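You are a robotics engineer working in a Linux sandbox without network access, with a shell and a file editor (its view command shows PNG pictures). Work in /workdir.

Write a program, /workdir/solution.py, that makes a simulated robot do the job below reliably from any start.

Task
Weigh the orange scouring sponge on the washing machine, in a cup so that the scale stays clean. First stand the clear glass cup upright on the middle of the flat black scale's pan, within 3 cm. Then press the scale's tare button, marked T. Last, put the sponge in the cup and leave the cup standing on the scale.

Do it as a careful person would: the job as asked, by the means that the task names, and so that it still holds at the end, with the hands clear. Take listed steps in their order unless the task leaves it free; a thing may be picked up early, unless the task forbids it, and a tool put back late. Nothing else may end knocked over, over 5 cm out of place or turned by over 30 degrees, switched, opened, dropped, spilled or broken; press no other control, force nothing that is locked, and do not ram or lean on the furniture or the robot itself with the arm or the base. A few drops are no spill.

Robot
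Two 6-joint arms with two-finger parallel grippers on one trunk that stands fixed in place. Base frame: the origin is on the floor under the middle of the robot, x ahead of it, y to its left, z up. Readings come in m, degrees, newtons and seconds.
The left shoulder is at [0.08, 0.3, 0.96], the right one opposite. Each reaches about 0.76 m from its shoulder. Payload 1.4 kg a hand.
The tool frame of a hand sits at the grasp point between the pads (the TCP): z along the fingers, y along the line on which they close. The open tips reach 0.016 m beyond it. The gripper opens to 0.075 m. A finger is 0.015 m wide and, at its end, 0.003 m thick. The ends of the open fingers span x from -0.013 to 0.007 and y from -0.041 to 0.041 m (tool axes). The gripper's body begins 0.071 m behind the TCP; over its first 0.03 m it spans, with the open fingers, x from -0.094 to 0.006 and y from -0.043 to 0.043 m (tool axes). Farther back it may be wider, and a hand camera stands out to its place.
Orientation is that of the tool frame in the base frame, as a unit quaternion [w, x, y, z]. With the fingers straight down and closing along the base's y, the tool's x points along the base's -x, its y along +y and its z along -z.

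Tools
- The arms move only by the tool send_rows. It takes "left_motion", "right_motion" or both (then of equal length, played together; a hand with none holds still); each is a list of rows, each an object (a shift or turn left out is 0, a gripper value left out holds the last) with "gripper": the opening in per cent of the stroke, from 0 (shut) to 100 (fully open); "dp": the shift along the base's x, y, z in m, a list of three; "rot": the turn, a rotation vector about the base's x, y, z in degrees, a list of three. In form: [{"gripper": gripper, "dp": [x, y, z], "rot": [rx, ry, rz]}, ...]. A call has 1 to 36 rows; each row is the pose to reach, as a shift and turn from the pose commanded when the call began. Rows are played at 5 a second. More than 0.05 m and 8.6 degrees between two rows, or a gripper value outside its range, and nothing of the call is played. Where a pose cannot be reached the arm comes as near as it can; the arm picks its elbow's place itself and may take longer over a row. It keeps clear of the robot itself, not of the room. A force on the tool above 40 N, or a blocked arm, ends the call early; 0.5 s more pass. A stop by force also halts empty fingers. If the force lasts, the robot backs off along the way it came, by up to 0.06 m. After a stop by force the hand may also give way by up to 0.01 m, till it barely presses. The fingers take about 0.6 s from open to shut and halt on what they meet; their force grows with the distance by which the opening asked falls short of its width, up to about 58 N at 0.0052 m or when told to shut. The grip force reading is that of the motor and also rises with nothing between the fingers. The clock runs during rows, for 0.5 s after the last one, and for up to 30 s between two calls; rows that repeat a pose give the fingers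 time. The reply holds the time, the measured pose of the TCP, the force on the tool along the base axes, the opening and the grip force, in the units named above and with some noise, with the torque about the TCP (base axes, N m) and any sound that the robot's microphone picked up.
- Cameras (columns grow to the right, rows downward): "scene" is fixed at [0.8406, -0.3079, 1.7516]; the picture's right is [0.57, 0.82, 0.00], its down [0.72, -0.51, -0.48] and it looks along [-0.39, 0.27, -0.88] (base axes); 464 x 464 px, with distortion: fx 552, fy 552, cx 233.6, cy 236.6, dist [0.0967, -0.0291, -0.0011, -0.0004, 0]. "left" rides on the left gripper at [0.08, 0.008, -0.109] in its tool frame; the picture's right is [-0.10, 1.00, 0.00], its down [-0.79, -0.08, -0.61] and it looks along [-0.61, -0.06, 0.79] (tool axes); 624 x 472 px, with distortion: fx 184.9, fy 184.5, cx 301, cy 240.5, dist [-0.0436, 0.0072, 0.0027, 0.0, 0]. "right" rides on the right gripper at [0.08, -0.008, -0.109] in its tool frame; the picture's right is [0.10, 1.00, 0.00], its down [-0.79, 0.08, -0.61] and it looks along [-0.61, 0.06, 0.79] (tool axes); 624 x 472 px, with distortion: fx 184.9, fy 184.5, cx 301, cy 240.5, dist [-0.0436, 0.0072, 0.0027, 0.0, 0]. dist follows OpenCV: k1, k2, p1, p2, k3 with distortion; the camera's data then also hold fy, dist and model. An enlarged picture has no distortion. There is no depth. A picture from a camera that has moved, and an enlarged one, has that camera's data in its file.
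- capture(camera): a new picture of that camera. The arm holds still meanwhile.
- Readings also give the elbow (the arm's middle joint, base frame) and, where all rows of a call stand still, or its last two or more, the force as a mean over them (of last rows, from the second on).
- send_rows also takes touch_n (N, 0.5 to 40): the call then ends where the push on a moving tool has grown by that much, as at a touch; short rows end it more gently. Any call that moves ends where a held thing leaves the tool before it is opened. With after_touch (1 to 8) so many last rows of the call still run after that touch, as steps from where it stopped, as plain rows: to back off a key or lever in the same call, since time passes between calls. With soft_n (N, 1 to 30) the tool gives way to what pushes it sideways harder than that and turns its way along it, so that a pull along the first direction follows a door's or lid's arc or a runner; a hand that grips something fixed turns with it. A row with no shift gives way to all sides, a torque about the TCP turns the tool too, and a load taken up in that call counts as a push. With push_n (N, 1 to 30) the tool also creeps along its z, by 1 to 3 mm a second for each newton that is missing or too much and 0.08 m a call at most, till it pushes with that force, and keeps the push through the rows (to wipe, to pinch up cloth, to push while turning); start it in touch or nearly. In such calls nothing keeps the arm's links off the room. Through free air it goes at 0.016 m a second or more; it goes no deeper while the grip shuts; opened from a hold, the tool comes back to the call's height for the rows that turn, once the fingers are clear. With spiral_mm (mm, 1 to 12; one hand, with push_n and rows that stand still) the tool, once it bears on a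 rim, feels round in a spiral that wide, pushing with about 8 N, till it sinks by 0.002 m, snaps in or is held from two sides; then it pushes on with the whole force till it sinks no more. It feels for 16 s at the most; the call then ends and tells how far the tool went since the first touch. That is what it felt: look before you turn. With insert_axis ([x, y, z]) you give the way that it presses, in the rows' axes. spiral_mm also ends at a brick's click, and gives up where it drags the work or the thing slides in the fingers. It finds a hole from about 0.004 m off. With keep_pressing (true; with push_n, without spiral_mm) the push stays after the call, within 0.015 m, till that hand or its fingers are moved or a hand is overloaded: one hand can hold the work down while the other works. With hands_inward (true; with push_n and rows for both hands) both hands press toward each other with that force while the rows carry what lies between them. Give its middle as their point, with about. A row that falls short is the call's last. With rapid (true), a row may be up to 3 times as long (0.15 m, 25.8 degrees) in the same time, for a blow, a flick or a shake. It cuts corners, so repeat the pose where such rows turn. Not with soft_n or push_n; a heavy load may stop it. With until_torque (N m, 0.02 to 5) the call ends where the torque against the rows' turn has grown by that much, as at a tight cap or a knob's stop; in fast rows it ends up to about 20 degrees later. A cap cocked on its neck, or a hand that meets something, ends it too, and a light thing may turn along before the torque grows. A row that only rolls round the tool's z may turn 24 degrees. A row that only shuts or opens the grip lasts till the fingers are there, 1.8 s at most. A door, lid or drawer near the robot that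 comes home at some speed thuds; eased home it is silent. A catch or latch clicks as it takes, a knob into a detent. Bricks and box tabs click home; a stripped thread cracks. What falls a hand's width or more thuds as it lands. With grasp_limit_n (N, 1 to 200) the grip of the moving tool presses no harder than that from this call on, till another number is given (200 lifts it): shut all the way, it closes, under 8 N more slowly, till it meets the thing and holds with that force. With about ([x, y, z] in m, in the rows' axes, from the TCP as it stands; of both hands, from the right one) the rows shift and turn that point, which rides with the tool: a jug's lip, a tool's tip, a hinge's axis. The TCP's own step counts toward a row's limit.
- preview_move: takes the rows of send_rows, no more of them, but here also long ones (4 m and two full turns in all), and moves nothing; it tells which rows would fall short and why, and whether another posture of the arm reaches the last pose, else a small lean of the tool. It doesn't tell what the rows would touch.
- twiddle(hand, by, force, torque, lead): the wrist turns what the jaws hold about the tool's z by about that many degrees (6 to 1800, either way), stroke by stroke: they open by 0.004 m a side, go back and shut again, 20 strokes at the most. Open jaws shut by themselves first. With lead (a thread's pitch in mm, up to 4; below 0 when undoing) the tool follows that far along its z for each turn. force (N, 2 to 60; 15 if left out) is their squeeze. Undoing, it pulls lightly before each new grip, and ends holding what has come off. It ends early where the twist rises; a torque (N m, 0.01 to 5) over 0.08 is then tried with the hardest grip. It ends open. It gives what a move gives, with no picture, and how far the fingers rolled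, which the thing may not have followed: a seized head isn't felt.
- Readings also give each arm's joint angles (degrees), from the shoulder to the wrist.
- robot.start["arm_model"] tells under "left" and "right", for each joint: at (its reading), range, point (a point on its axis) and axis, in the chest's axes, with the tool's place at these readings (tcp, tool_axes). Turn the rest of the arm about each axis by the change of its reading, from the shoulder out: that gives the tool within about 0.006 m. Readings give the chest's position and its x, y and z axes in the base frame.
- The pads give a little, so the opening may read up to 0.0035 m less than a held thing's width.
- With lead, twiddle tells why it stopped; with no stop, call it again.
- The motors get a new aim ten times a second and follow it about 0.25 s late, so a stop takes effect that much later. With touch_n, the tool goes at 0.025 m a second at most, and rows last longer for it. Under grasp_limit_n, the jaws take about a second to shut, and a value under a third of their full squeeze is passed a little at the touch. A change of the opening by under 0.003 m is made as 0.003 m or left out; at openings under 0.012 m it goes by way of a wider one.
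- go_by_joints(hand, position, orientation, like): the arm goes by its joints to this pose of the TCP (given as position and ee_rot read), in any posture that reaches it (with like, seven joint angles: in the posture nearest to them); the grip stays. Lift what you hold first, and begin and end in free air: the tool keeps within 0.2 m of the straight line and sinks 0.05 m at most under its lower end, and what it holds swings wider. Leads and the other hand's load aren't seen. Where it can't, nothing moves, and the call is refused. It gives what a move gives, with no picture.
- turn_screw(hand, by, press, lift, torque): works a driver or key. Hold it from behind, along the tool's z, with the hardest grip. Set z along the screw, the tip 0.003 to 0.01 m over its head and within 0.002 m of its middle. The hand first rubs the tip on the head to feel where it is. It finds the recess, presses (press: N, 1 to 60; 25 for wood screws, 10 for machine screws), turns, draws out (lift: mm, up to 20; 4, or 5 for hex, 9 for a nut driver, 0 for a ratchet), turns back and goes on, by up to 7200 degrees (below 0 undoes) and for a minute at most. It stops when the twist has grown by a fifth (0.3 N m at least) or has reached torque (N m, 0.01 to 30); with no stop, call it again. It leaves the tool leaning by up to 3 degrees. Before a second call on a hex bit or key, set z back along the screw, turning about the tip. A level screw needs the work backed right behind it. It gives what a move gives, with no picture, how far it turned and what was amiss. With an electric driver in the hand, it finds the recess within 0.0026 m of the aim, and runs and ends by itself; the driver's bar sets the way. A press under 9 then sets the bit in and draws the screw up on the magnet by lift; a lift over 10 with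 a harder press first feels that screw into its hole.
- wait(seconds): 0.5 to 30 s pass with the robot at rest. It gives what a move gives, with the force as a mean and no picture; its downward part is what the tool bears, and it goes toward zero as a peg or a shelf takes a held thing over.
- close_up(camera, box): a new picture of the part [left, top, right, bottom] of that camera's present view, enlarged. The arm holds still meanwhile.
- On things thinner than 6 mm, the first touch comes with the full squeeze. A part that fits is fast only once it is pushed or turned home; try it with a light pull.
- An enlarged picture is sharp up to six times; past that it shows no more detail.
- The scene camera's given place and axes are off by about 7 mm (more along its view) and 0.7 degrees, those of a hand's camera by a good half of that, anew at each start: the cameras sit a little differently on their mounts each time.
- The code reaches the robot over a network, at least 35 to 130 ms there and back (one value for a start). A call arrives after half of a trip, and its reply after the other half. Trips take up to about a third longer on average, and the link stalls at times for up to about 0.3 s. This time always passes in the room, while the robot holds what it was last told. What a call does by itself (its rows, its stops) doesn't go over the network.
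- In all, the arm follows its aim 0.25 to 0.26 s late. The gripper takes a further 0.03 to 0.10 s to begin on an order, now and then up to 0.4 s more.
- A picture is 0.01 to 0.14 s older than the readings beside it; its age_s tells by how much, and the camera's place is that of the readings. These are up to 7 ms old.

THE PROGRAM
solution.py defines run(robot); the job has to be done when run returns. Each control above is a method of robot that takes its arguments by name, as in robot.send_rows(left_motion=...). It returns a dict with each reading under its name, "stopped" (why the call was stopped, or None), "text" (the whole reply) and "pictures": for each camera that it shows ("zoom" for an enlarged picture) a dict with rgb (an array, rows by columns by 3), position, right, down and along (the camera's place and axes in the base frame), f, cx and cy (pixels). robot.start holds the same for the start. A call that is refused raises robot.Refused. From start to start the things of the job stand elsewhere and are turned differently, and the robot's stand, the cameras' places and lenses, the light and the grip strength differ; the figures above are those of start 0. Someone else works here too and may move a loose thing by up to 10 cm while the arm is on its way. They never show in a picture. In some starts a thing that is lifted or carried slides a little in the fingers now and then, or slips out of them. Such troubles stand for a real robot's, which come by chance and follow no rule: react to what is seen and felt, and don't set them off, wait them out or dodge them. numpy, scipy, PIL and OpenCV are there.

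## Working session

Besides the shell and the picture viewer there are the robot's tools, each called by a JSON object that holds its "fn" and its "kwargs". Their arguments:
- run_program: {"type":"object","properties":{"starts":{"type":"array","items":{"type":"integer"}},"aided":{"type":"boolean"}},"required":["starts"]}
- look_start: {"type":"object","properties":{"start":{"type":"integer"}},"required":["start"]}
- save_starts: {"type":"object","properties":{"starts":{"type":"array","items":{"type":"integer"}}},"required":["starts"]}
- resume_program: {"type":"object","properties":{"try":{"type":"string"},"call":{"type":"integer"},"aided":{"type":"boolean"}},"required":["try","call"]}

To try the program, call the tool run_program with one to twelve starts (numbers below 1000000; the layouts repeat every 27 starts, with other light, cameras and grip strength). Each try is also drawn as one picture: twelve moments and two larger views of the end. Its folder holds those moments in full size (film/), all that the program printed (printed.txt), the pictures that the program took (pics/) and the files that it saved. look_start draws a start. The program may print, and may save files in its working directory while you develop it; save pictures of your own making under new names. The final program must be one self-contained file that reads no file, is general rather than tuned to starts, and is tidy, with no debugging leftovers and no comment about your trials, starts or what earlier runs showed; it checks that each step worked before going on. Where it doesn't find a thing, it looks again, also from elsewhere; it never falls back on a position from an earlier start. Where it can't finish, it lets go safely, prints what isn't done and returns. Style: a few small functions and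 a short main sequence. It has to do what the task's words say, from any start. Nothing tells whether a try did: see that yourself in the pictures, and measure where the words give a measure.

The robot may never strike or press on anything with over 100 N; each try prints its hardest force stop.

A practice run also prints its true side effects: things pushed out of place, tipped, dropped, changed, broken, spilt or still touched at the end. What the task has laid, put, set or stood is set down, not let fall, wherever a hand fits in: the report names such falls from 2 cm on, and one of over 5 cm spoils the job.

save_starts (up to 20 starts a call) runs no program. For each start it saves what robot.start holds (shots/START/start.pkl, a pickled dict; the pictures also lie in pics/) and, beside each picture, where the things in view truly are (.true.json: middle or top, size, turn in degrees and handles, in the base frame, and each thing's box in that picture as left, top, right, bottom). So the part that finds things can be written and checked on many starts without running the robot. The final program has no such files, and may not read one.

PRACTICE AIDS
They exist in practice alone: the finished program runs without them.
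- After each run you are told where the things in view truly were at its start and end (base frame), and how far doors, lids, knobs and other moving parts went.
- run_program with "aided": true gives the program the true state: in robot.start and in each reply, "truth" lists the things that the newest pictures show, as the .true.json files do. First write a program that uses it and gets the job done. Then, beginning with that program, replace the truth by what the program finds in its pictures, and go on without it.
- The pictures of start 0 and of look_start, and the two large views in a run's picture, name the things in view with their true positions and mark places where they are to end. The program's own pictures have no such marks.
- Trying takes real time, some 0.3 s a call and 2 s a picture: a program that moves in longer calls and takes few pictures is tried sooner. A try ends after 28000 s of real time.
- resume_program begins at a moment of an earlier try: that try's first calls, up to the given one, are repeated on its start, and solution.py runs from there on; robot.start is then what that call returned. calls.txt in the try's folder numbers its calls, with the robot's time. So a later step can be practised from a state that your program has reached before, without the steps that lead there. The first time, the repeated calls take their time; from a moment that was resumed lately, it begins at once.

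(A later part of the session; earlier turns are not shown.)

```bash
cd /workdir && wc -l src/*.py && cat src/f_task.py
```

```text
   34 src/a_head.py
   68 src/b_geo.py
  128 src/c_vis.py
  122 src/d_see.py
  177 src/e_hand.py
  422 src/f_task.py
   43 src/note.py
  994 total
# ---- Poses

def tool_axes(heading, pitch):
    """Fingers down, then tipped up toward `heading` by `pitch`."""
    return turn(UP, heading) @ turn([0, 1, 0], 180 - pitch)


def first_reached(hand, poses, choices, room=5):
    """The first choice for which the arm reaches all of poses(choice), or None."""
    return next((choice for choice in choices if hand.reaches(poses(choice), room)), None)


def pinch_pose(edge, heading, pitch, depth):
    """Fingers reaching `depth` below a point on a thing's top edge, with what they cover centred on it."""
    R, slope = tool_axes(heading, pitch), np.radians(pitch)
    return edge + ahead(heading, (depth * np.tan(slope) - 0.014 * np.cos(slope)) / 2, 0, -depth) - R @ TIP, R


def raised(hand, pose, height):
    """The pose higher up and a little nearer to the shoulder."""
    return pose[0] + ahead(hand.bearing(pose[0]), -0.25 * height, 0, height), pose[1]


def lowest(R):
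    """The least height of the TCP at which the hand's camera clears the scale."""
    return TOP + SCALE_HEIGHT + 0.018 - (R @ CAMERA)[2]


def hover(hand, place, back=0.03):
    """Brings the hand well above the things, to where its camera looks down at a place."""
    heading = hand.bearing(place)

    def pose(choice):
        return np.r_[place[:2], TOP + 0.18] - ahead(heading, back + choice[0]), tool_axes(heading, choice[1])
    choices = [(more, pitch) for more in np.arange(0, 0.5, 0.01) for pitch in range(20, 46, 2)]
    hand.move(*pose(first_reached(hand, lambda choice: [pose(choice)], choices, 7) or choices[0]))


def park(hand):
    hand.move(hand.chain.base + ahead(hand.rest, 0.2, 0, 0.05), tool_axes(hand.rest, 15))


def unfold(hand):
    """Parks the arm. One that begins folded up has something over it, and swings inward before it rises."""
    q = hand.angles(hand.p, hand.R)
    if q[2] > 135:
        hand.rest = q[0] = -30 * np.sign(hand.chain.base[1])
        hand.move(*hand.chain.pose(q))
    park(hand)


# ---- Finding the things

def survey(robot, hands):
    """Finds the scale and brings the nearer hand's camera into line with it."""
    for back, side in ((0.12, 0.0), (0.16, 0.05), (0.09, -0.04)):
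        scale = spot_scale(Scene(robot), np.array([0.6, 0.0]), 0.55)
        for hand in hands:
            scale = scale or spot_scale(hand, hand.p + [0.3, 0, 0], 0.35)
        if scale is None:
            for hand in hands:
                hand.move(hand.chain.base + ahead(hand.rest, 0.2, side, 0.03 + back), tool_axes(hand.rest, 30))
            continue
        hand = min(hands, key=lambda hand: apart(hand.chain.base, scale[0]))
        hover(hand, scale[0] + [0, side, 0], back)
        if hand.measure_mount() and hand.locate(scale):
            return hand, scale
        park(hand)
    raise Unfinished("the scale was not found")


def guesses(hand, scale, spot, near):
    """Places to look for a thing: where it was, where the scene camera has it, where the hand sees it from afar."""
    yield near
    for side in (0.0, 0.1, -0.05):
        park(hand)
        yield spot(Scene(hand.robot), scale[0], 0.33)
        hover(hand, scale[0] + [0, side, 0], 0.12)
        hand.locate(scale)
        yield spot(hand, scale[0], 0.28)


def seek_cup(hand, scale, near):
    def spot(camera, place, reach):
        return spot_cup(camera, scale, place, reach)
    for guess in guesses(hand, scale, spot, near):
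        if guess is not None:
            hover(hand, guess + 0.25 * (scale[0] - guess))
            hand.locate(scale)
            cup = check_cup(hand, ground(scale, guess))
            cup = spot(hand, guess, 0.1) if cup is None else cup
            if cup is not None:
                return cup
    raise Unfinished("the glass is not to be seen standing upright")


def seek_sponge(hand, scale, near):
    def spot(camera, place, reach):
        return (spot_sponge(camera, place, reach) or [None])[0]
    for guess in guesses(hand, scale, spot, near):
        if guess is not None:
            hover(hand, guess, 0.06)
            sponge = spot_sponge(hand, guess, 0.03) or spot_sponge(hand, guess, 0.12)
            if sponge:
                return sponge
    raise Unfinished("the sponge is not to be seen where it can be taken")


# ---- The glass

def rim_pose(hand, foot, pitch):
    heading = hand.bearing(foot)
    return pinch_pose(foot + ahead(heading, 0, -CUP_RADIUS, CUP_HEIGHT), heading, pitch, 0.018)


def steer_by_cup(hand, cup, least=0.37, slack=0.024):
    """From close by, corrects the hand's place by the glass. False if that is no longer there."""
    seen = check_cup(hand, cup, least - 0.05, slack)
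    seen = None if seen is None else check_cup(hand, seen, least, 0.006)
    if seen is None or apart(seen, cup) > 0.036:
        return False
    hand.shift += cup - seen
    return True


def flank_pose(hand, cup, back, up=0.0):
    """The open fingers that far short of the glass's middle, as low as the camera allows.

    The elbow stays all but straight and the hand closes in by tipping up, since it strays least that way."""
    heading = hand.bearing(cup)

    def pose(pitch):
        R = tool_axes(heading, pitch)
        return np.r_[cup[:2], max(TOP + 0.07, lowest(R) - 0.003)] + ahead(heading, -back, 0, up), R
    return pose(first_reached(hand, lambda pitch: [pose(pitch)], np.arange(60, 76, 0.1), 4) or 76)


def feel_flanks(hand):
    """Shuts the open fingers a little. True if they meet the glass at once."""
    hand.jaws(0.071, 5, grasp_limit_n=3)
    note("drag", None, hand, hand.p, np.degrees(np.arccos(-hand.R[2, 2])), 1000 * hand.width)
    return hand.grip > 2 and hand.width > 0.0728


def pinch_flanks(hand, cup):
    """Closes in till both fingertips meet the glass, which is a little wider than they open. True if they hold it."""
    hand.jaws(OPEN)
    for back, up, least, slack in ((0.07, 0.065, 0.47, 0.024), (0.055, 0.02, 0.4, 0.015), (0.042, 0, 0.37, 0.012), (0.033, 0, 0.37, 0.009)):
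        hand.settle(*flank_pose(hand, cup, back, up), step=0.012, within=0.003)
        if not steer_by_cup(hand, cup, least, slack):
            return False
    hand.settle(*flank_pose(hand, cup, 0.031), step=0.004)
    for back in (0.022, 0.017, 0.012):
        hand.move(*flank_pose(hand, cup, back), step=0.002)
        if feel_flanks(hand):
            return True
        hand.jaws(OPEN)
    return False


def leave_flanks(hand):
    """Backs out downward, since the tapered glass would hang in fingers that rose."""
    heading = hand.bearing(hand.p)
    for _ in range(3):
        hand.jaws(OPEN)
        hand.move(hand.p + ahead(heading, -0.016, 0, -0.011), turn(ahead(heading, 0, 1), 7) @ hand.R, step=0.005)
        if not feel_flanks(hand):
            break
    hand.jaws(OPEN)
    hand.move(hand.p + ahead(heading, -0.015), hand.R)
    hand.move(hand.p + ahead(heading, -0.015, 0, 0.05), hand.R)


def draw_nearer(hand, scale, cup):
    """Draws a glass that is too far for a grip on its rim toward the robot, clear of the scale."""
    if pinch_flanks(hand, cup):
        pulls = [ahead(hand.bearing(cup) + side, -0.045) for side in sorted(range(-75, 76, 5), key=abs)]
        pull = max(pulls, key=lambda pull: min(off_scale(scale, cup + pull), CUP_FOOT + 0.025))
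        hand.move(hand.p + pull + 0.002 * UP, hand.R, step=0.004)
        note("drag2", None, hand, cup)
        cup = cup + pull
    leave_flanks(hand)
    return cup


def carry_cup(hand, scale, cup, pan, pitch):
    """Takes the glass by its rim and stands it on the pan. Returns where it should be now."""
    grip = rim_pose(hand, cup, pitch)
    hand.jaws(0.034)
    hand.settle(*raised(hand, grip, 0.04), within=0.003)
    if not steer_by_cup(hand, cup, 0.45):
        return cup
    hand.move(*grip, step=0.008)
    hand.jaws(0, 5, grasp_limit_n=25)
    note("rim", None, hand, grip[0], pitch)
    hand.taken_at, hand.load, p, R = grip, CUP_MASS, *rim_pose(hand, pan, pitch)
    lift = raised(hand, grip, pan[2] + 0.015 - cup[2])
    if hand.width > 0.002:
        hand.settle(*lift, step=0.012, within=0.005)
        note("lift", None, hand, lift[0])
    if hand.width > 0.002 and hand.p[2] > lift[0][2] - 0.007:
        hand.settle(p + 0.015 * UP, R, step=0.012, within=0.004)
        note("carry", None, hand, p + 0.015 * UP)
        hand.locate(scale, far=0.035)
        foot = check_cup(hand, pan + hand.p - p, 0.3)
        p = p if foot is None else hand.p + pan - foot
    else:
        p, R = np.r_[hand.p[:2], grip[0][2]], hand.R
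    if hand.width > 0.002:
        hand.move(p + 0.008 * UP, R, step=0.005)
        hand.move(p - 0.001 * UP, R, step=0.004)
        note("down", None, hand, p)
        hand.load = 0.0
        hand.move(hand.p - 0.001 * UP, R)
        note("down", None, hand, p)
    release(hand, 0.03)
    return ground(scale, hand.p + ahead(hand.bearing(hand.p), 0.01, CUP_RADIUS))


def release(hand, width):
    hand.jaws(width)
    hand.load, hand.taken_at = 0.0, None
    hand.move(*raised(hand, (hand.p, hand.R), 0.045), step=0.012)


def stand_cup(hand, scale, cup, within):
    """Sees to it that the glass stands that near the pan's middle, and returns its foot."""
    pan = placed(scale, PAN)
    for _ in range(14):
        cup = seek_cup(hand, scale, cup)
        if apart(cup, pan) < within:
            return cup
        pitch = first_reached(hand, lambda pitch: [raised(hand, rim_pose(hand, foot, pitch), height)
                                                   for foot in (cup, pan) for height in (0, 0.04)], range(25, 68))
        cup = carry_cup(hand, scale, cup, pan, pitch) if pitch else draw_nearer(hand, scale, cup)
    raise Unfinished("the glass does not stand on the middle of the pan")


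# ---- The tare button

def press_tare(hand, scale):
    button = placed(scale, TARE)

    def pose(pitch, height):
        R = tool_axes(hand.bearing(button), pitch)
        return button + height * UP - R @ TIP, R
    pitch = first_reached(hand, lambda pitch: [pose(pitch, 0), pose(pitch, 0.12)], range(30, 56)) or 56
    hand.move(*pose(pitch, 0.12))
    hand.jaws(0, grasp_limit_n=10)
    for depth in (0.008, 0.014, 0.02, 0.026):
        hand.move(*pose(pitch, 0.06), step=0.015)
        hand.locate(scale)
        hand.settle(*pose(pitch, 0.008), step=0.015)
        hand.move(*pose(pitch, -depth), step=0.004)
        note("press", None, hand, pose(pitch, 0)[0], pitch)
        clicked = "click" in hand.heard
        if clicked:
            break
    hand.move(*pose(pitch, 0.12), step=0.015)
    if not clicked:
        raise Unfinished("the tare button did not click")


# ---- The sponge

def take_sponge(hand, sponge):
    """Pinches the sponge across its thickness and lifts it. Returns the pitch and its near lower edge in tool axes, or None."""
    top, radial = sponge[0], hand.bearing(sponge[0])
    along = radial + (np.degrees(np.arctan2(sponge[1][1, 1], sponge[1][0, 1])) - radial + 90) % 180 - 90

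    def pose(pitch, back=0.0, up=0.0):
        """At the edge of its reach the hand stands more askew, and the fingers turn the sponge as they slide in."""
        skew = np.interp(pitch, [45, 58], [20, 30])
        heading = along + np.clip(radial - along, -skew, skew)
        depth = min(0.022, pinch_pose(top, heading, pitch, 0)[0][2] - lowest(tool_axes(heading, pitch)))
        slide = depth * np.tan(np.radians(pitch)) / 2
        p, R = pinch_pose(top + ahead(heading, slide) - ahead(along, slide), heading, pitch, depth)
        return raised(hand, (p + back * (depth + 0.006) * R[:, 2] / R[2, 2], R), up)
    pitch = first_reached(hand, lambda pitch: [pose(pitch), pose(pitch, up=0.075)], range(10, 70))
    if pitch is None:
        raise Unfinished("the sponge is out of reach")
    hand.jaws(np.interp(pitch, [30, 58], [0.055, 0.06]))
    hand.move(*pose(pitch, 1, 0.075))
    hand.settle(*pose(pitch, 1, np.interp(pitch, [30, 58], [0.012, 0.07])), step=0.015, within=0.003)
    seen = spot_sponge(hand, top, 0.015)
    if seen is None or apart(seen[0], top) > 0.02:
        hand.move(*pose(pitch, 1, 0.075))
        return None
    top = seen[0]
    hand.settle(*pose(pitch, 1), step=0.01)
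    note("sentry", None, hand, pose(pitch, 1)[0], pitch)
    hand.move(*pose(pitch), step=0.005)
    note("sdown", hand.look(block(top, 0.05, 0.04)), hand, pose(pitch)[0], pitch, radial - along)
    hand.jaws(0.018, grasp_limit_n=200)
    lengthwise = unit(np.cross(hand.R[:, 1], UP))
    hand.taken_at, edge = pose(pitch), hand.R.T @ (top - SPONGE_LENGTH / 2 * lengthwise - SPONGE_HEIGHT * UP - hand.p)
    note("sgrip", None, hand, pose(pitch)[0])
    hand.move(*pose(pitch, up=0.075), step=0.012)
    note("slift", hand.look(block(hand.p - 0.02 * UP, 0.05, 0.05)), hand, None)
    if hand.grip > 3:
        return pitch, edge * [1, 0, 1]
    put_back(hand)


def mouth_pose(cup, heading, pitch, forward, up):
    """The TCP that far beyond the middle of the glass's mouth, and that high over it."""
    return cup + ahead(heading, forward, 0, CUP_HEIGHT + up), tool_axes(heading, pitch)


def insert_sponge(hand, cup, heading, taken, edge):
    """Lowers the held sponge, tipped so that its near lower edge leads, till it rests cornerwise in the glass's mouth."""
    def pose(pitch, height):
        tip = np.radians(2 * (pitch - taken))
        p, R = mouth_pose(cup, heading, pitch, -0.035 * np.cos(tip), height - 0.035 * np.sin(tip))
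        return p - R @ edge, R
    wanted = min(taken + 45, 84)
    pitch = first_reached(hand, lambda pitch: [pose(pitch, 0.05), pose(pitch, 0)],
                          sorted(range(taken + 10, 86), key=lambda pitch: abs(pitch - wanted)))
    if pitch is None:
        raise Unfinished("the glass is out of reach with the sponge")
    p, R = pose(pitch, 0.05)
    partly = Rotation.from_rotvec(0.4 * turn_between(hand.R, R), True).as_matrix() @ hand.R
    hand.move(np.r_[(0.6 * hand.p + 0.4 * p)[:2], p[2] + 0.005], partly, step=0.015)
    hand.settle(p, R, step=0.015, within=0.003)
    if not steer_by_cup(hand, cup):
        return put_back(hand)
    note("held", None, hand, p, taken, pitch)
    hand.settle(*pose(pitch, 0.036), step=0.005)
    note("held", None, hand, pose(pitch, 0.036)[0])
    hand.move(*pose(pitch, -0.008), step=0.004)
    note("into", hand.look(block(cup + CUP_HEIGHT * UP, 0.06, 0.06)), hand, pose(pitch, -0.008)[0])
    release(hand, 0.055)


def turn_sponge(hand, cup, heading):
    """Takes a new grip on the sponge that rests cornerwise in the glass's mouth, turns it onto its end and lowers it in."""
    def grip(pitch, up=0.0):
        return mouth_pose(cup, heading, pitch, 0.017, 0.026 + up)

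    def turned(by, depth):
        """The sponge's end is over the middle of the mouth, its lowest edge that deep in it."""
        cos, sin = np.cos(np.radians(43 + by)), np.sin(np.radians(43 + by))
        p, R = mouth_pose(cup, heading, pitch + by, 0.002 + 0.054 * cos, 0.054 * sin + 0.03 * cos - depth)
        return np.r_[p[:2], max(p[2], lowest(R) + 0.008)], R
    pitch = first_reached(hand, lambda pitch: [grip(pitch), grip(pitch, 0.03)], range(25, 66)) or 66
    by = min(47, 90 - pitch)
    hand.jaws(0.066)
    hand.settle(*raised(hand, grip(pitch), 0.055), within=0.003)
    if not steer_by_cup(hand, cup):
        return
    hand.move(*grip(pitch), step=0.008)
    note("turn", None, hand, grip(pitch)[0], pitch, by)
    hand.jaws(0.018, grasp_limit_n=200)
    hand.move(*turned(17, 0.008), step=0.006)
    note("turn", None, hand, turned(17, 0.008)[0])
    hand.move(*turned(by, 0.006), step=0.006)
    note("turn", None, hand, turned(by, 0.006)[0])
    hand.move(*turned(by, 0.044), step=0.004)
    note("turn", hand.look(block(cup + CUP_HEIGHT * UP, 0.06, 0.06)), hand, turned(by, 0.044)[0])
    release(hand, 0.05)


def push_sponge(hand, cup, heading):
    """Presses the sponge farther down into the glass with the sides of the fingers."""
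    def pose(up):
        p, R = mouth_pose(cup, heading, 65, 0.008, up)
        return p - R @ TIP, R
    hand.settle(*pose(0.055), within=0.003)
    hand.jaws(0.016)
    if steer_by_cup(hand, cup):
        hand.move(*pose(0.035), step=0.005)
        hand.load = -0.3
        hand.move(*pose(-0.006), step=0.004)
        note("poke", hand.look(block(cup + CUP_HEIGHT * UP, 0.06, 0.06)), hand, pose(-0.006)[0])
        hand.load = 0.0
        hand.move(*pose(0.055), step=0.012)


def put_sponge(hand, scale, cup):
    """Sees to it that the sponge is down in the glass, and the glass still on the middle of the pan."""
    near, heading = None, hand.bearing(cup)
    for _ in range(10):
        cup = stand_cup(hand, scale, cup, within=0.024)
        filled, out = sponge_at_cup(hand, cup)
        if filled < 0.12:
            sponge = seek_sponge(hand, scale, near)
            near, grip = sponge[0], take_sponge(hand, sponge)
            heading = max(hand.bearing(cup) + np.array([-12, 12]), key=lambda way: apart(cup - ahead(way, 0.12), near))
            if grip:
                insert_sponge(hand, cup, heading, *grip)
        elif out > 0.09:
            turn_sponge(hand, cup, heading)
        elif out > 0.02:
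            push_sponge(hand, cup, heading)
        else:
            return
    raise Unfinished("the sponge is not down in the glass")


def put_back(hand):
    """Sets what the hand still holds down where it took it."""
    if hand.taken_at:
        hand.move(*raised(hand, hand.taken_at, max(0.0, hand.p[2] - hand.taken_at[0][2])), step=0.012)
        hand.move(*hand.taken_at, step=0.006)
        release(hand, hand.width + 0.025)


def run(robot):
    hands = [Hand(robot, side) for side in ("left", "right")]
    try:
        for hand in hands:
            unfold(hand)
        hand, scale = survey(robot, hands)
        cup = stand_cup(hand, scale, spot_cup(Scene(robot), scale, scale[0], 0.33), within=0.014)
        press_tare(hand, scale)
        put_sponge(hand, scale, cup)
        print("Done: the sponge is in the glass on the tared scale.")
    except (Unfinished, robot.Refused) as trouble:
        print("Not done:", trouble)
    for hand in hands:
        put_back(hand)
        park(hand)
```

```bash
cd /workdir && cat src/a_head.py src/e_hand.py && cat mk.sh
```

```text
"""Weighs the sponge in the glass: stands the glass on the scale, presses tare, puts the sponge in."""
import cv2
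import numpy as np
from scipy import ndimage
from scipy.spatial.transform import Rotation

# Lengths are in metres, angles in degrees. A pose is a pair of a place and a matrix of axes.
UP = np.array([0.0, 0.0, 1.0])
TOP = 0.85

# The scale, about the middle of its plate, with x away from its display.
SCALE_SIZE, SCALE_HEIGHT = np.array([0.22, 0.17]), 0.018
DISPLAY = np.array([-0.086, 0.0]), np.array([0.024, 0.061])
PAN, TARE = np.array([0.018, 0.0, 0.0]), np.array([-0.086, -0.055, 0.003])

CUP_HEIGHT, CUP_RADIUS, CUP_FOOT, CUP_WALL, CUP_MASS = 0.0925, 0.039, 0.0342, 0.0026, 0.25

# The sponge on its long edge, about the middle of its top, with x toward its green pad.
SPONGE_LENGTH, SPONGE_HEIGHT, SPONGE_TOP = 0.072, 0.063, TOP + 0.066
FOAM = np.array([-0.0042, 0.0]), np.array([0.029, SPONGE_LENGTH])
PAD = np.array([0.0145, 0.0]), np.array([0.0084, SPONGE_LENGTH])

# The hand, in tool axes; the lag of each joint behind its aim; the give of the three lifting joints per kg m.
OPEN = 0.075
TIP, CAMERA = np.array([0.007, 0.0, 0.015]), np.array([0.088, 0.0, -0.12])
FINGER = np.array([[0.0077, 0.0201, -0.045], [0.0073, 0.0069, -0.013], [0.0069, 0.0024, 0.0147],
                   [0.006, 0.0001, 0.0153], [-0.0054, -0.0004, 0.0129], [-0.0409, 0.0009, -0.03]])
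JOINT_LAG, JOINT_GIVE = np.array([0.27, 1.0, 0.8, 0.65, 0.45, 0.35]), np.array([7.0, 7.0, 56.0])


class Unfinished(Exception):
    """A step that could not be done."""


# ---- The arm

class Chain:
    """Closed-form kinematics of one arm, built from its arm model."""

    def __init__(self, model, chest):
        point, axis = np.array(model["point"]) + chest, np.array(model["axis"])
        tcp, axes = np.array(model["tcp"]) + chest, np.array(model["tool_axes"]).T
        along = np.linalg.lstsq(np.c_[axis[5], -axis[6]], point[6] - point[5], rcond=None)[0][0]
        wrist = point[5] + along * axis[5]
        self.base = np.r_[point[0][:2], point[1][2]]
        self.ahead, *self.links = np.linalg.norm(np.diff([self.base, *point[[1, 3, 4]], wrist], axis=0), axis=1)
        self.wrist = axes.T @ (wrist - tcp)
        joints = [0, 1, 3, 4, 5, 6]
        self.low, self.high = np.array(model["range"])[joints].T + self.angles(tcp, axes) - np.array(model["at"])[joints]
        self.low[2] = 0.0

    def angles(self, p, R):
        """Joint angles for a pose, or for the nearest one that leaves the elbow a little bent."""
        upper, fore, link = self.links
        w = p + R @ self.wrist - self.base
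        heading = np.arctan2(w[1], w[0])
        slope, swing, roll = Rotation.from_matrix(turn(UP, -np.degrees(heading)) @ R).as_euler("YXZ")
        slope %= 2 * np.pi
        out, up = np.hypot(*w[:2]) - self.ahead - link * np.sin(slope), w[2] - link * np.cos(slope)
        elbow = np.arccos(np.clip((out ** 2 + up ** 2 - upper ** 2 - fore ** 2) / (2 * upper * fore), -1, 0.995))
        lift = np.arctan2(out, up) - np.arctan2(fore * np.sin(elbow), upper + fore * np.cos(elbow))
        return np.degrees([heading, lift, elbow, slope - lift - elbow, -swing, roll])

    def pose(self, q):
        slopes = np.radians(np.cumsum(q[1:4]))
        R = turn(UP, q[0]) @ Rotation.from_euler("YXZ", [sum(q[1:4]), -q[4], q[5]], degrees=True).as_matrix()
        w = ahead(q[0], self.ahead + self.links @ np.sin(slopes), 0, self.links @ np.cos(slopes))
        return self.base + w - R @ self.wrist, R

    def sag(self, q):
        """How far the joints give under a kilogram in the hand."""
        joints = self.ahead + np.cumsum([0, *(self.links[:2] * np.sin(np.radians(np.cumsum(q[1:3]))))])
        return np.r_[0, JOINT_GIVE * (apart(self.pose(q)[0], self.base) - joints), 0, 0]


class Hand:
    """One arm. Its pose p, R is the reading, corrected by what its camera has seen."""

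    def __init__(self, robot, side):
        self.robot, self.side = robot, side
        self.chain = Chain(robot.start["arm_model"][side], np.array(robot.start["chest position"]))
        self.shift, self.offsets, self.mount = np.zeros(3), np.zeros(6), np.zeros(3)
        self.read(robot.start)
        self.aim, self.load, self.rest, self.taken_at = (self.read_p, self.read_R), 0.0, 0.0, None
        self.lens = reframe(robot.start["pictures"][side], self.read_R.T, -self.read_R.T @ self.read_p)

    @property
    def p(self):
        return self.chain.pose(self.chain.angles(self.read_p, self.read_R) + self.offsets)[0] + self.shift

    @property
    def R(self):
        return self.chain.pose(self.chain.angles(self.read_p, self.read_R) + self.offsets)[1]

    def correct(self, p, R):
        """Takes this to be the true pose: a tilt is put down to the wrist, a large turn to the first joint."""
        yaw = turn_between(self.R, R)[2]
        self.offsets[0] += yaw * (abs(yaw) > 6)
        change = self.angles(self.p + (self.R - R) @ self.chain.wrist, R) - self.angles(self.p, self.R)
        self.offsets[3:] += change[1:4].sum(), change[4], change[5]
        self.shift += p - self.p

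    def read(self, reply):
        self.read_p = np.array(reply[f"{self.side}_position"])
        self.read_R = Rotation.from_quat(np.roll(reply[f"{self.side}_ee_rot"], -1)).as_matrix()
        self.width, self.grip = reply[f"{self.side}_gripper_width"], reply[f"{self.side}_grasp_force"]
        self.heard = str(reply.get("heard"))
        note("reply", reply, self)

    def angles(self, p, R):
        return self.chain.angles(p - self.shift, R) - self.offsets

    def reaches(self, poses, room=5):
        """Whether every joint keeps that many degrees from its limits at these poses."""
        q = np.array([self.angles(*pose) for pose in poses])
        return min(np.min(q - self.chain.low), np.min(self.chain.high - q), 0.4 * q[:, 2].min()) > room

    def bearing(self, p):
        return np.degrees(np.arctan2(*(p - self.shift - self.chain.base)[1::-1]))

    def send(self, rows, aim, **options):
        """Plays rows that end at this aim. True if they only stopped since something soft gave way between the fingers."""
        reply = self.robot.send_rows(**{f"{self.side}_motion": rows}, **options)
        self.read(reply)
        self.stopped = reply["stopped"]
        self.aim = (self.read_p, self.read_R) if self.stopped else aim
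        return "left the tool" in str(self.stopped) and self.width > 0.002

    def jaws(self, width, rows=3, **options):
        for _ in range(3):
            if not self.send([dict(gripper=100 * width / OPEN)] * rows, self.aim, **options):
                break

    def aims_to(self, p, R, step):
        """Poses to command for a straight move. Each joint is led by its friction's lag, and let go at the end."""
        way, rot = p - self.p, turn_between(self.R, R)
        n = int(np.clip(np.ceil(max(np.linalg.norm(way) / step, np.linalg.norm(rot) / 4)), 1, 28))
        path = np.array([self.angles(p - t * way, Rotation.from_rotvec(-t * rot, True).as_matrix() @ R)
                         for t in np.linspace(1, 0, n + 1)])
        lead = JOINT_LAG * np.tanh(np.diff(path, axis=0) * min(n, 4) / 0.25)
        last, aims = self.chain.angles(*self.aim), []
        for q in [path[0] + 0.8 * lead[0], *(path[1:] + lead), path[-1] + lead[-1], path[-1]]:
            q = np.clip(q - self.load * self.chain.sag(q), self.chain.low + 2, self.chain.high - 2)
            (p0, R0), (p1, R1) = self.chain.pose(last), self.chain.pose(q)
            pieces = 1 + int(max(np.linalg.norm(p1 - p0) / 0.032, np.linalg.norm(turn_between(R0, R1)) / 6))
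            aims += [self.chain.pose(between) for between in np.linspace(last, q, pieces + 1)[1:]]
            last = q
        return aims

    def move(self, p, R, step=0.025):
        for _ in range(3):
            (p0, R0), aims = self.aim, self.aims_to(p, R, step)
            rows = [dict(dp=(aim[0] - p0).tolist(), rot=turn_between(R0, aim[1]).tolist()) for aim in aims[:36]]
            if not self.send(rows, aims[len(rows) - 1]) and (self.stopped or len(rows) == len(aims)):
                break

    def settle(self, p, R, step=0.025, within=0.002):
        """Moves through free air until the hand is there, learning from its sag what load it bears."""
        p = self.chain.pose(self.chain.angles(p - self.shift, R))[0] + self.shift
        for _ in range(4):
            self.move(p, R, step)
            if self.stopped or np.linalg.norm(p - self.p) < within:
                break
            self.load = np.clip(self.load + 6 * (p - self.p)[2], -0.05, 0.5)

    def view(self):
        return reframe(self.lens, self.R, self.p + self.R @ self.mount)

    def look(self, points=None):
        """A new picture with the camera's corrected place."""
        pic = take(self.robot, self.side, self.view(), points)
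        now, on_tool = (np.c_[view["right"], view["down"], view["along"]] for view in (pic, self.lens))
        self.read_R = Rotation.from_matrix(now @ np.linalg.inv(on_tool)).as_matrix()
        self.read_p = pic["position"] - self.read_R @ self.lens["position"]
        return {**pic, **{k: self.view()[k] for k in ("position", "right", "down", "along")}}

    def finger_strokes(self):
        one = strokes(FINGER, 0.003) + [0, self.width / 2, 0]
        return placed((self.p, self.R), np.concatenate([one, one[:, ::-1] * [1, -1, 1]]))

    def measure_mount(self):
        """Finds how the camera sits on the hand from where it sees the fingers. True if it did."""
        pic = self.look(self.finger_strokes())
        lines = self.finger_strokes()
        x, share = fit_edges(pic, colour_edge(pic), 0.06, lambda x: lines + x, [0.004] * 3, [0.01, 0.006, 0.003, 0.002, 0.002])
        note("mount", pic, self, None, share, *(1000 * self.R.T @ x))
        if share > 0.7:
            self.mount = self.mount - self.R.T @ x
        return share > 0.7

    def locate(self, scale, far=0.105):
        """Corrects the hand's pose by the scale's outline, looking that far for it. True if it was found."""
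        pic, p = self.look(), self.p
        lines, edge = in_view(pic, scale_strokes(scale, pic["position"])) - p, step_edge(log_colours(pic["rgb"]).mean(2))
        if len(lines) < 50:
            return False

        def model(x):
            return placed((p + x[:3], Rotation.from_rotvec(x[3:]).as_matrix()), lines)
        for reach in sorted({0.0, far}):
            spread = [0.01 + reach / 4] * 3 + [0.01 if self.offsets.any() and not reach else 0.03] * 3
            fits = [fit_edges(pic, edge, 0.12, model, spread, [0.025, 0.02, 0.012, 0.008, 0.004, 0.002, 0.001], np.r_[start, 0, 0, 0])
                    for start in grid(np.zeros(3), reach, 0.035).reshape(-1, 3)]
            x, share = max(fits, key=lambda fit: fit[1])
            if share > 0.65:
                break
        note("locate", pic, self, None, share, len(lines), *(1000 * x[:3]), *np.degrees(x[3:]))
        if share > 0.5:
            back = Rotation.from_rotvec(-x[3:]).as_matrix()
            self.correct(p - back @ x[:3], back @ self.R)
        return share > 0.5
#!/bin/bash
cd /workdir
if [ "$1" = final ]; then cat src/[a-f]_*.py | grep -v '^ *note(' > solution.py
else cat src/[a-f]_*.py src/note.py "${@:2}" > solution.py; fi
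python3 -c "import ast;ast.parse(open('solution.py').read())" && wc -l solution.py
```

```bash
cd /workdir && cat src/b_geo.py src/c_vis.py src/d_see.py src/note.py
```

```text
# ---- Geometry

def unit(v):
    v = np.asarray(v, float)
    return v / np.linalg.norm(v, axis=-1, keepdims=True)


def apart(a, b):
    """Level distance between two places."""
    return np.linalg.norm((a - b)[:2])


def turn(axis, degrees):
    return Rotation.from_rotvec(np.radians(degrees) * unit(axis)).as_matrix()


def turn_between(a, b):
    """The rotation vector that takes the axes a to the axes b."""
    return Rotation.from_matrix(b @ a.T).as_rotvec(degrees=True)


def ahead(heading, forward, left=0.0, up=0.0):
    return turn(UP, heading) @ [forward, left, up]


def placed(pose, points):
    return points @ pose[1].T + pose[0]


def grid(middle, reach, step):
    """Points on a level square round a place, rows along x and columns along y."""
    ticks = step * np.arange(-round(reach / step), round(reach / step) + 1)
    return middle + np.stack(np.meshgrid(ticks, ticks, [0.0], indexing="ij"), -1)[:, :, 0]


def block(middle, reach, height):
    """27 points that fill a block round a place."""
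    return middle + (np.array(list(np.ndindex(3, 3, 3))) - 1) * [reach, reach, height]


def outside(xy, middle, size):
    """How far points lie outside a rectangle; below 0 within it."""
    return (abs(xy - middle) - size / 2).max(-1)


def strokes(corners, step):
    """Cuts a polyline into short directed strokes, (n, 2, 3)."""
    corners, out = np.asarray(corners, float), []
    for a, b in zip(corners, corners[1:]):
        line = np.linspace(a, b, max(1, round(np.linalg.norm(b - a) / step)) + 1)
        out.append(np.stack([line[:-1], line[1:]], 1))
    return np.concatenate(out)


def rectangle(middle, size, step, radius=0.0):
    """Strokes counter-clockwise round a level rectangle with rounded corners."""
    corners = []
    for k, sign in enumerate([(1, 1), (-1, 1), (-1, -1), (1, -1)]):
        for a in np.radians(90 * k + np.linspace(0, 90, 5 if radius else 1)):
            corners.append([*(middle + sign * (size / 2 - radius) + radius * np.array([np.cos(a), np.sin(a)])), 0])
    return strokes(corners + corners[:1], step)


def ring(radius, height, count):
    a = np.linspace(0, 2 * np.pi, count + 1)
    return strokes(np.c_[radius * np.cos(a), radius * np.sin(a), np.full(count + 1, height)], 1.0)


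# ---- Pictures

def project(pic, points):
    d = np.asarray(points) - pic["position"]
    depth = np.maximum(d @ pic["along"], 1e-3)
    x, y = d @ pic["right"] / depth, d @ pic["down"] / depth
    k1, k2, p1, p2, k3 = pic.get("dist", np.zeros(5))
    r2 = np.minimum(x * x + y * y, 9.0)
    g = 1 + r2 * (k1 + r2 * (k2 + r2 * k3))
    u = x * g + 2 * p1 * x * y + p2 * (r2 + 2 * x * x)
    v = y * g + p1 * (r2 + 2 * y * y) + 2 * p2 * x * y
    return np.stack([pic["cx"] + pic["f"] * u, pic["cy"] + pic.get("fy", pic["f"]) * v], -1)


def in_view(pic, lines, at=0.0):
    """Those of the strokes about a place that the picture shows."""
    uv = project(pic, at + lines.mean(1))
    return lines[((uv > 4) & (uv < np.array(pic["rgb"].shape[1::-1]) - 4)).all(1)]


def reframe(pic, R, p):
    """The picture with its camera turned by R and then shifted by p."""
    return {**pic, "position": R @ pic["position"] + p, **{k: R @ pic[k] for k in ("right", "down", "along")}}


def take(robot, camera, view, points=None):
    """A new picture; enlarged to these points, as `view` shows them, if any are given."""
    if points is None:
        return robot.capture(camera=camera)["pictures"][camera]
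    size = np.array(view["rgb"].shape[1::-1])
    uv = np.clip(project(view, np.reshape(points, (-1, 3))), 0, size)
    half = size / 2 * np.clip(max(1.15 * np.ptp(uv, axis=0) / size), 1 / 6, 1)
    middle = np.clip((uv.min(0) + uv.max(0)) / 2, half, size - half)
    return robot.close_up(camera=camera, box=[int(v) for v in (*(middle - half), *(middle + half))])["pictures"]["zoom"]


def sample(image, uv, beyond=np.nan):
    return ndimage.map_coordinates(image, [uv[..., 1], uv[..., 0]], order=1, cval=beyond)


def log_colours(rgb, blur=0.8):
    return np.log(cv2.GaussianBlur(rgb.astype(np.float32), (0, 0), blur) + 25)


def step_edge(image):
    """Strength of a step from dark to bright along a stroke's normal."""
    return lambda uv, n: sample(image, uv + n) - sample(image, uv - n)


def colour_edge(pic):
    """Strength of any change of colour across a stroke."""
    planes = log_colours(pic["rgb"]).transpose(2, 0, 1)
    return lambda uv, n: np.sqrt(sum(step_edge(plane)(uv, n) ** 2 for plane in planes) / 3)


def fit_edges(pic, strength, least, model, spread, reaches, start=0.0):
    """Moves the strokes model(x) onto the picture's edges; x has zero mean and this spread.

    Returns x and the share of the strokes that then lie on an edge."""
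    spread = np.asarray(spread, float)
    x = np.zeros(len(spread)) + start
    for reach in reaches:
        lines = model(x)
        ends = project(pic, lines)
        mid, n = project(pic, lines.mean(1)), unit((ends[:, 1] - ends[:, 0])[:, ::-1] * [-1, 1] + 1e-9)
        wide = np.maximum(2.5, reach * pic["f"] / np.linalg.norm(lines.mean(1) - pic["position"], axis=1))
        s = wide[:, None] * np.linspace(-1, 1, 4 * int(min(wide.max(), 60)) + 1)
        g = np.nan_to_num(strength(mid[:, None] + s[..., None] * n[:, None], n[:, None]))
        rows, k = np.arange(len(g)), (g * (1 - 0.4 * (s / wide[:, None]) ** 2)).argmax(1)
        found = g[rows, k] > least
        w = np.maximum(g - 0.6 * g[rows, k, None], 0) * (abs(s - s[rows, k, None]) < 2.1) + 1e-12
        edge = mid + n * ((w * s).sum(1) / w.sum(1))[:, None]

        def miss(x):
            return np.sum((project(pic, model(x).mean(1)) - edge) * n, 1) / np.maximum(0.5, wide / 5)
        for _ in range(6):
            r = miss(x)
            J = np.stack([miss(x + 1e-3 * e) - r for e in np.diag(spread)], 1) * 1e3
            w = found / (1 + r * r) ** 1.5
            x = x - spread * np.linalg.solve(J.T @ (w[:, None] * J) + np.eye(len(x)), J.T @ (w * r) + x / spread)
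    return x, np.mean(found & (abs(miss(x)) < 2))


def match(pic, image, near, reach, size, contrasts):
    """Score and pose of a level pattern that fits within `size`.

    contrasts(xy) lists pairs of its parts; of each pair the first is the brighter in the image."""
    step, best = size / 70, (0.0, (near, np.eye(3)))
    places = grid(near, reach + size / 2, step)
    plan = sample(image, project(pic, places), np.median(image)).astype(np.float32)
    for axes in (turn(UP, heading) for heading in range(0, 360, 4)):
        pairs = contrasts((grid(np.zeros(3), size / 2, step) @ axes)[..., :2])
        score = np.prod([np.maximum(cv2.filter2D(plan, -1, a / a.sum() - b / b.sum()), 0) for a, b in pairs], axis=0)
        if score.max() > best[0]:
            best = score.max(), (places.reshape(-1, 3)[score.argmax()], axes)
    return best


def refine(pic, strength, least, outline, pose, depth):
    """Fits outline(pose) of a level thing to the edges, letting its distance be off by about `depth`.

    Returns its pose, the shift along the view that its size asks for, and the share that fits."""
    sight = unit(pose[0] - pic["position"])

    def moved(x):
        return pose[0] + [x[0], x[1], 0], turn(UP, x[2]) @ pose[1]
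    x, share = fit_edges(pic, strength, least, lambda x: outline(moved(x)) + x[3] * sight,
                         [0.01, 0.01, 4, depth], [0.008, 0.005, 0.003, 0.002])
    return moved(x), x[3] * sight, share


def line_field(pic, blur):
    """At each pixel the doubled direction across the thin line there, of length 0 (none) to 1 (a clear one)."""
    slope, steps = (cv2.Sobel(image, -1, 1, 0) + 1j * cv2.Sobel(image, -1, 0, 1)
                    for image in (log_colours(pic["rgb"], blur), log_colours(cv2.medianBlur(pic["rgb"], 7), blur)))
    field, energy, steps = (ndimage.gaussian_filter(a.sum(2), blur) for a in (slope ** 2, abs(slope) ** 2, abs(steps) ** 2))
    return field / (energy + steps + 2 * np.percentile(energy, 25) + 1e-5)


def best_place(pic, field, lines, places):
    """The mean agreement with the picture's lines, and the place, at which these strokes agree best."""
    places = places.reshape(-1, 3)
    ends = project(pic, places[:, None, None] + lines)
    way = (ends[..., 1, :] - ends[..., 0, :]) @ [1, 1j] + 1e-9
    score = -(sample(field, ends.mean(-2), 0) * np.conj(way / abs(way)) ** 2).real.mean(1)
    return score.max(), places[score.argmax()]


# ---- The things in the pictures. A camera is a Hand or the Scene.

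class Scene:
    def __init__(self, robot):
        self.robot, self.view = robot, take(robot, "scene", None)

    def look(self, points=None):
        return take(self.robot, "scene", self.view, points)


def scale_strokes(scale, eye):
    """The scale's plate and display as seen from eye, dark on the same side of every stroke."""
    plate = placed(scale, rectangle(0, SCALE_SIZE, 0.006, 0.02))
    outward = np.cross(plate[:, 1] - plate[:, 0], UP)
    plate[..., 2] -= np.where(np.sum(outward * (eye - plate[:, 0]), 1) > 0, 0.004, 0.0005)[:, None]
    return np.concatenate([plate, placed(scale, rectangle(*DISPLAY, 0.004))[:, ::-1]])


def spot_scale(camera, near, reach):
    """Pose of the dark plate with its bright display, or None."""
    def contrasts(xy):
        plate, display = outside(xy, 0, SCALE_SIZE), outside(xy, *DISPLAY)
        return (abs(plate - 0.01) < 0.006, plate < -0.004), (display < 0, abs(display - 0.007) < 0.004)
    pic = camera.look()
    image = log_colours(pic["rgb"]).mean(2)
    score, pose = match(pic, image, np.r_[near[:2], TOP + SCALE_HEIGHT], reach, 0.3, contrasts)
    pose, _, share = refine(pic, step_edge(image), 0.12, lambda pose: scale_strokes(pose, pic["position"]), pose, 0.02)
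    note("scale", pic, camera, pose[0], score, share)
    return pose if score > 0.1 and share > 0.45 else None


def off_scale(scale, place):
    """How far a place lies beside the scale; below 0 over it."""
    return outside(((place - scale[0]) @ scale[1])[:2], 0, SCALE_SIZE)


def ground(scale, place):
    """The point on the scale's plate, or else on the machine's top, under a place."""
    return np.r_[place[:2], TOP + SCALE_HEIGHT * (off_scale(scale, place) < 0)]


def cup_strokes(foot, eye):
    """The lines of the upright glass about its foot, as seen from eye: rim, both faces of the wall, floor and foot."""
    x, distance = unit((eye - foot) * [1, 1, 0]), apart(eye, foot)
    cos = np.clip((CUP_FOOT + (CUP_RADIUS - CUP_FOOT) * (eye - foot)[2] / CUP_HEIGHT) / distance, 0, 1)
    sides = [strokes([(CUP_FOOT - inward) * out, (CUP_RADIUS - inward) * out + CUP_HEIGHT * UP], 0.006)
             for out in (cos * x + sign * np.sqrt(1 - cos ** 2) * np.cross(UP, x) for sign in (-1, 1)) for inward in (0, CUP_WALL)]
    base = ring(CUP_FOOT, 0, 48)
    return np.concatenate([ring(CUP_RADIUS, CUP_HEIGHT, 48), *sides, ring(0.032, 0.01, 20), base[base.mean(1) @ x > 0]])


def check_cup(camera, foot, least=0.45, slack=0.012):
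    """The glass's foot if an enlarged picture shows it within about `slack` of this place, or None."""
    pic = camera.look(block(foot + CUP_HEIGHT / 2 * UP, 0.04 + slack, 0.046 + slack))
    sight = unit(foot + CUP_HEIGHT / 2 * UP - pic["position"])
    side = unit(np.cross(UP, sight))
    across, fits = np.array([side, np.cross(sight, side), sight]), [(0.0, foot)]
    fields = [(line_field(pic, 2.0), slack, 0.002), (line_field(pic, 0.8), 0.002, 0.0005)]
    for place in foot + sight * np.arange(-slack, slack + 0.001, 0.003)[:, None]:
        lines = in_view(pic, cup_strokes(place, pic["position"]), place)
        if len(lines) > 50:
            for field, reach, step in fields:
                score, place = best_place(pic, field, lines, place + grid(0, reach, step) @ across)
            fits.append((score, place))
    score, place = max(fits, key=lambda fit: fit[0])
    note("cup", pic, camera, place, score, len(lines))
    return place if score > least else None


def spot_cup(camera, scale, near, reach):
    """The foot of the upright glass within reach of a place, or None."""
    pic = camera.look(block(ground(scale, near) + CUP_HEIGHT / 2 * UP, reach + 0.04, 0.05))
    pixel = np.linalg.norm(near - pic["position"]) / pic["f"]
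    field, tiles = line_field(pic, max(0.8, 0.00135 / pixel)), grid(near, reach, 0.048).reshape(-1, 3)
    guesses = [best_place(pic, field, cup_strokes(tile, pic["position"])[::2], grid(tile, 0.024, 0.003))
               for tile in (ground(scale, tile) for tile in tiles)]
    note("cups", pic, camera, None, *sorted([g[0] for g in guesses])[::-1][:3])
    checked = (check_cup(camera, ground(scale, guess)) for _, guess in sorted(guesses, key=lambda g: -g[0])[:6])
    return next((foot for foot in checked if foot is not None), None)


def sponge_colours(pic):
    """1 where the picture has the sponge's orange, -1 where it has its dark green."""
    rgb = cv2.GaussianBlur(pic["rgb"].astype(np.float32), (0, 0), 1.0)
    hue, saturation, value = cv2.cvtColor(rgb, cv2.COLOR_RGB2HSV).transpose(2, 0, 1)
    orange = (abs(hue - 32) < 9.5) & (saturation > 0.55) & (value > 35)
    green = (rgb[..., 1] > 1.1 * np.sqrt(rgb[..., 0] * rgb[..., 2])) & (hue > 55) & (value < 100)
    return orange.astype(np.float32) - green


def spot_sponge(camera, near, reach):
    """Pose of the sponge standing on its long edge within reach of a place, or None."""
    def contrasts(xy):
        foam, pad = outside(xy, *FOAM), outside(xy, *PAD)
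        return (foam < 0, abs(foam - 0.003) < 0.003), (foam < 0, pad < 0)
    near = np.r_[near[:2], SPONGE_TOP]
    pic = camera.look(block(near, reach + 0.04, 0.01))
    colours, red = sponge_colours(pic), cv2.GaussianBlur(pic["rgb"][..., 0].astype(np.float32), (0, 0), 1.0)
    red = np.minimum(red / np.percentile(np.r_[red[colours > 0], 255], 85), 1.2)
    score, pose = match(pic, np.where(colours > 0, red ** 2, colours), near, reach, 0.1, contrasts)
    outline = rectangle(*FOAM, 0.002)[:, ::-1]
    pose, nearer, share = refine(pic, step_edge(red), 0.02, lambda pose: placed(pose, outline), pose, 0.003)
    note("sponge", pic, camera, pose[0] + nearer, score, share)
    return (pose[0] + nearer, pose[1]) if score > 0.45 and share > 0.6 else None


def covered(pic, points):
    """Mask of the smallest convex patch of the picture that holds these points."""
    hull = cv2.convexHull(np.clip(project(pic, np.reshape(points, (-1, 3))), -5000, 5000).astype(np.int32))
    return cv2.fillConvexPoly(np.zeros(pic["rgb"].shape[:2], np.uint8), hull, 1) > 0


def sponge_at_cup(camera, foot):
    """How much of the glass the sponge fills in the picture, and how much sticks out, as shares of the glass."""
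    pic = camera.look(block(foot + CUP_HEIGHT * 0.7 * UP, 0.065, 0.075))
    glass = covered(pic, foot + np.r_[ring(CUP_FOOT, 0, 24), ring(CUP_RADIUS + 0.002, CUP_HEIGHT + 0.002, 24)])
    patches, _ = ndimage.label(ndimage.binary_opening(sponge_colours(pic) > 0, iterations=3))
    sponge = np.isin(patches, patches[glass & (patches > 0)])
    note("fill", pic, camera, None, np.sum(sponge & glass) / glass.sum(), np.sum(sponge & ~glass) / glass.sum())
    return np.sum(sponge & glass) / max(1, glass.sum()), np.sum(sponge & ~glass) / max(1, glass.sum())




import pickle
LOG, TRUE, LINES = [], {}, []
VERBOSE = ()
mm = lambda v: ",".join(str(int(round(1000 * a))) for a in np.atleast_1d(v))
def _truth(reply):
    for t in reply.get("truth") or []:
        if not (t["name"] == "tumbler" and "top" in t): TRUE[t["name"]] = t
_take = take
def take(robot, camera, view, points=None):
    class Spy:
        def capture(self, **k): r = robot.capture(**k); _truth(r); return r
        def close_up(self, **k): r = robot.close_up(**k); _truth(r); return r
    return _take(Spy(), camera, view, points)
def say(*a):
    LINES.append(" ".join(map(str, a))); open("notes.txt", "w").write("\n".join(LINES) + "\n")
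def note(tag, pic, cam, place=None, *vals):
    if tag == "reply":
        _truth(pic); cam.last = pic
        if hasattr(cam, "aim"):
            qa, qm = cam.chain.angles(*cam.aim), cam.chain.angles(cam.read_p, cam.read_R); cup = TRUE.get("tumbler")
            open("trace.txt", "a").write(f"{len(LINES)} t{pic.get('clock')} p {mm(cam.p)} p-aim {mm(cam.read_p - cam.aim[0])} load {mm(cam.load)} dq {np.round(qm - qa, 1)} q {np.round(qm)} J {pic[cam.side + '_joint angles']} w {mm(cam.width)}\n")
        if pic.get("stopped") or pic.get("heard"): say("   !", pic.get("clock"), str(pic.get("stopped"))[:70], pic.get("heard"), "w", mm(cam.width))
        return
    ish = isinstance(cam, Hand); out = [tag, "H" if ish else "S", *[round(float(v), 2) for v in vals]]
    cup, sp, bk = TRUE.get("tumbler"), TRUE.get("scouring sponge"), TRUE.get("soap basket")
    if tag == "cup": out += ["at", mm(place)] + (["err", mm(place + [0, 0, 0.046] - cup["centre"]), "tilt", cup["tilt"]] if cup else [])
    elif tag == "sponge": out += ["at", mm(place)] + (["err", mm(place - [0, 0, 0.032] - sp["centre"])] if sp else [])
    elif tag == "scale": out += ["at", mm(place)]
    elif place is not None: out += ["off", mm(cam.p - place), "w", mm(cam.width), "g", cam.last[cam.side + "_grasp_force"], "F", np.round(cam.last[cam.side + "_wrist_force"]), "L", mm(cam.load)]
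    if sp and cup and tag in ("held", "into", "poke", "fill", "turn"):
        A = turn(UP, cam.bearing(np.array(cup["centre"]))) if ish else np.eye(3); rim = np.array(cup["centre"]) + [0, 0, 0.046]
        out += ["| sp", mm(A.T @ (sp["centre"] - rim)), "top", mm(sp["top_z"] - rim[2]), "cup", mm(cup["centre"]), cup["tilt"]]
    if sp and bk and tag in ("sdown", "slift"):
        out += ["| sp-tcp", mm(cam.R.T @ (sp["centre"] - cam.p)), "bk", mm(bk["centre"]), bk["yaw"]]
    say(*out)
    if pic is not None:
        LOG.append(dict(tag=tag, pic={**pic, "rgb": cv2.imencode(".png", pic["rgb"])[1]}, truth=dict(TRUE), place=place, vals=vals, **(dict(p=cam.p, R=cam.R, width=cam.width) if ish else {})))
_run = run
def run(robot):
    try: _run(robot)
    finally: pickle.dump(LOG, open("log.pkl", "wb"))
```

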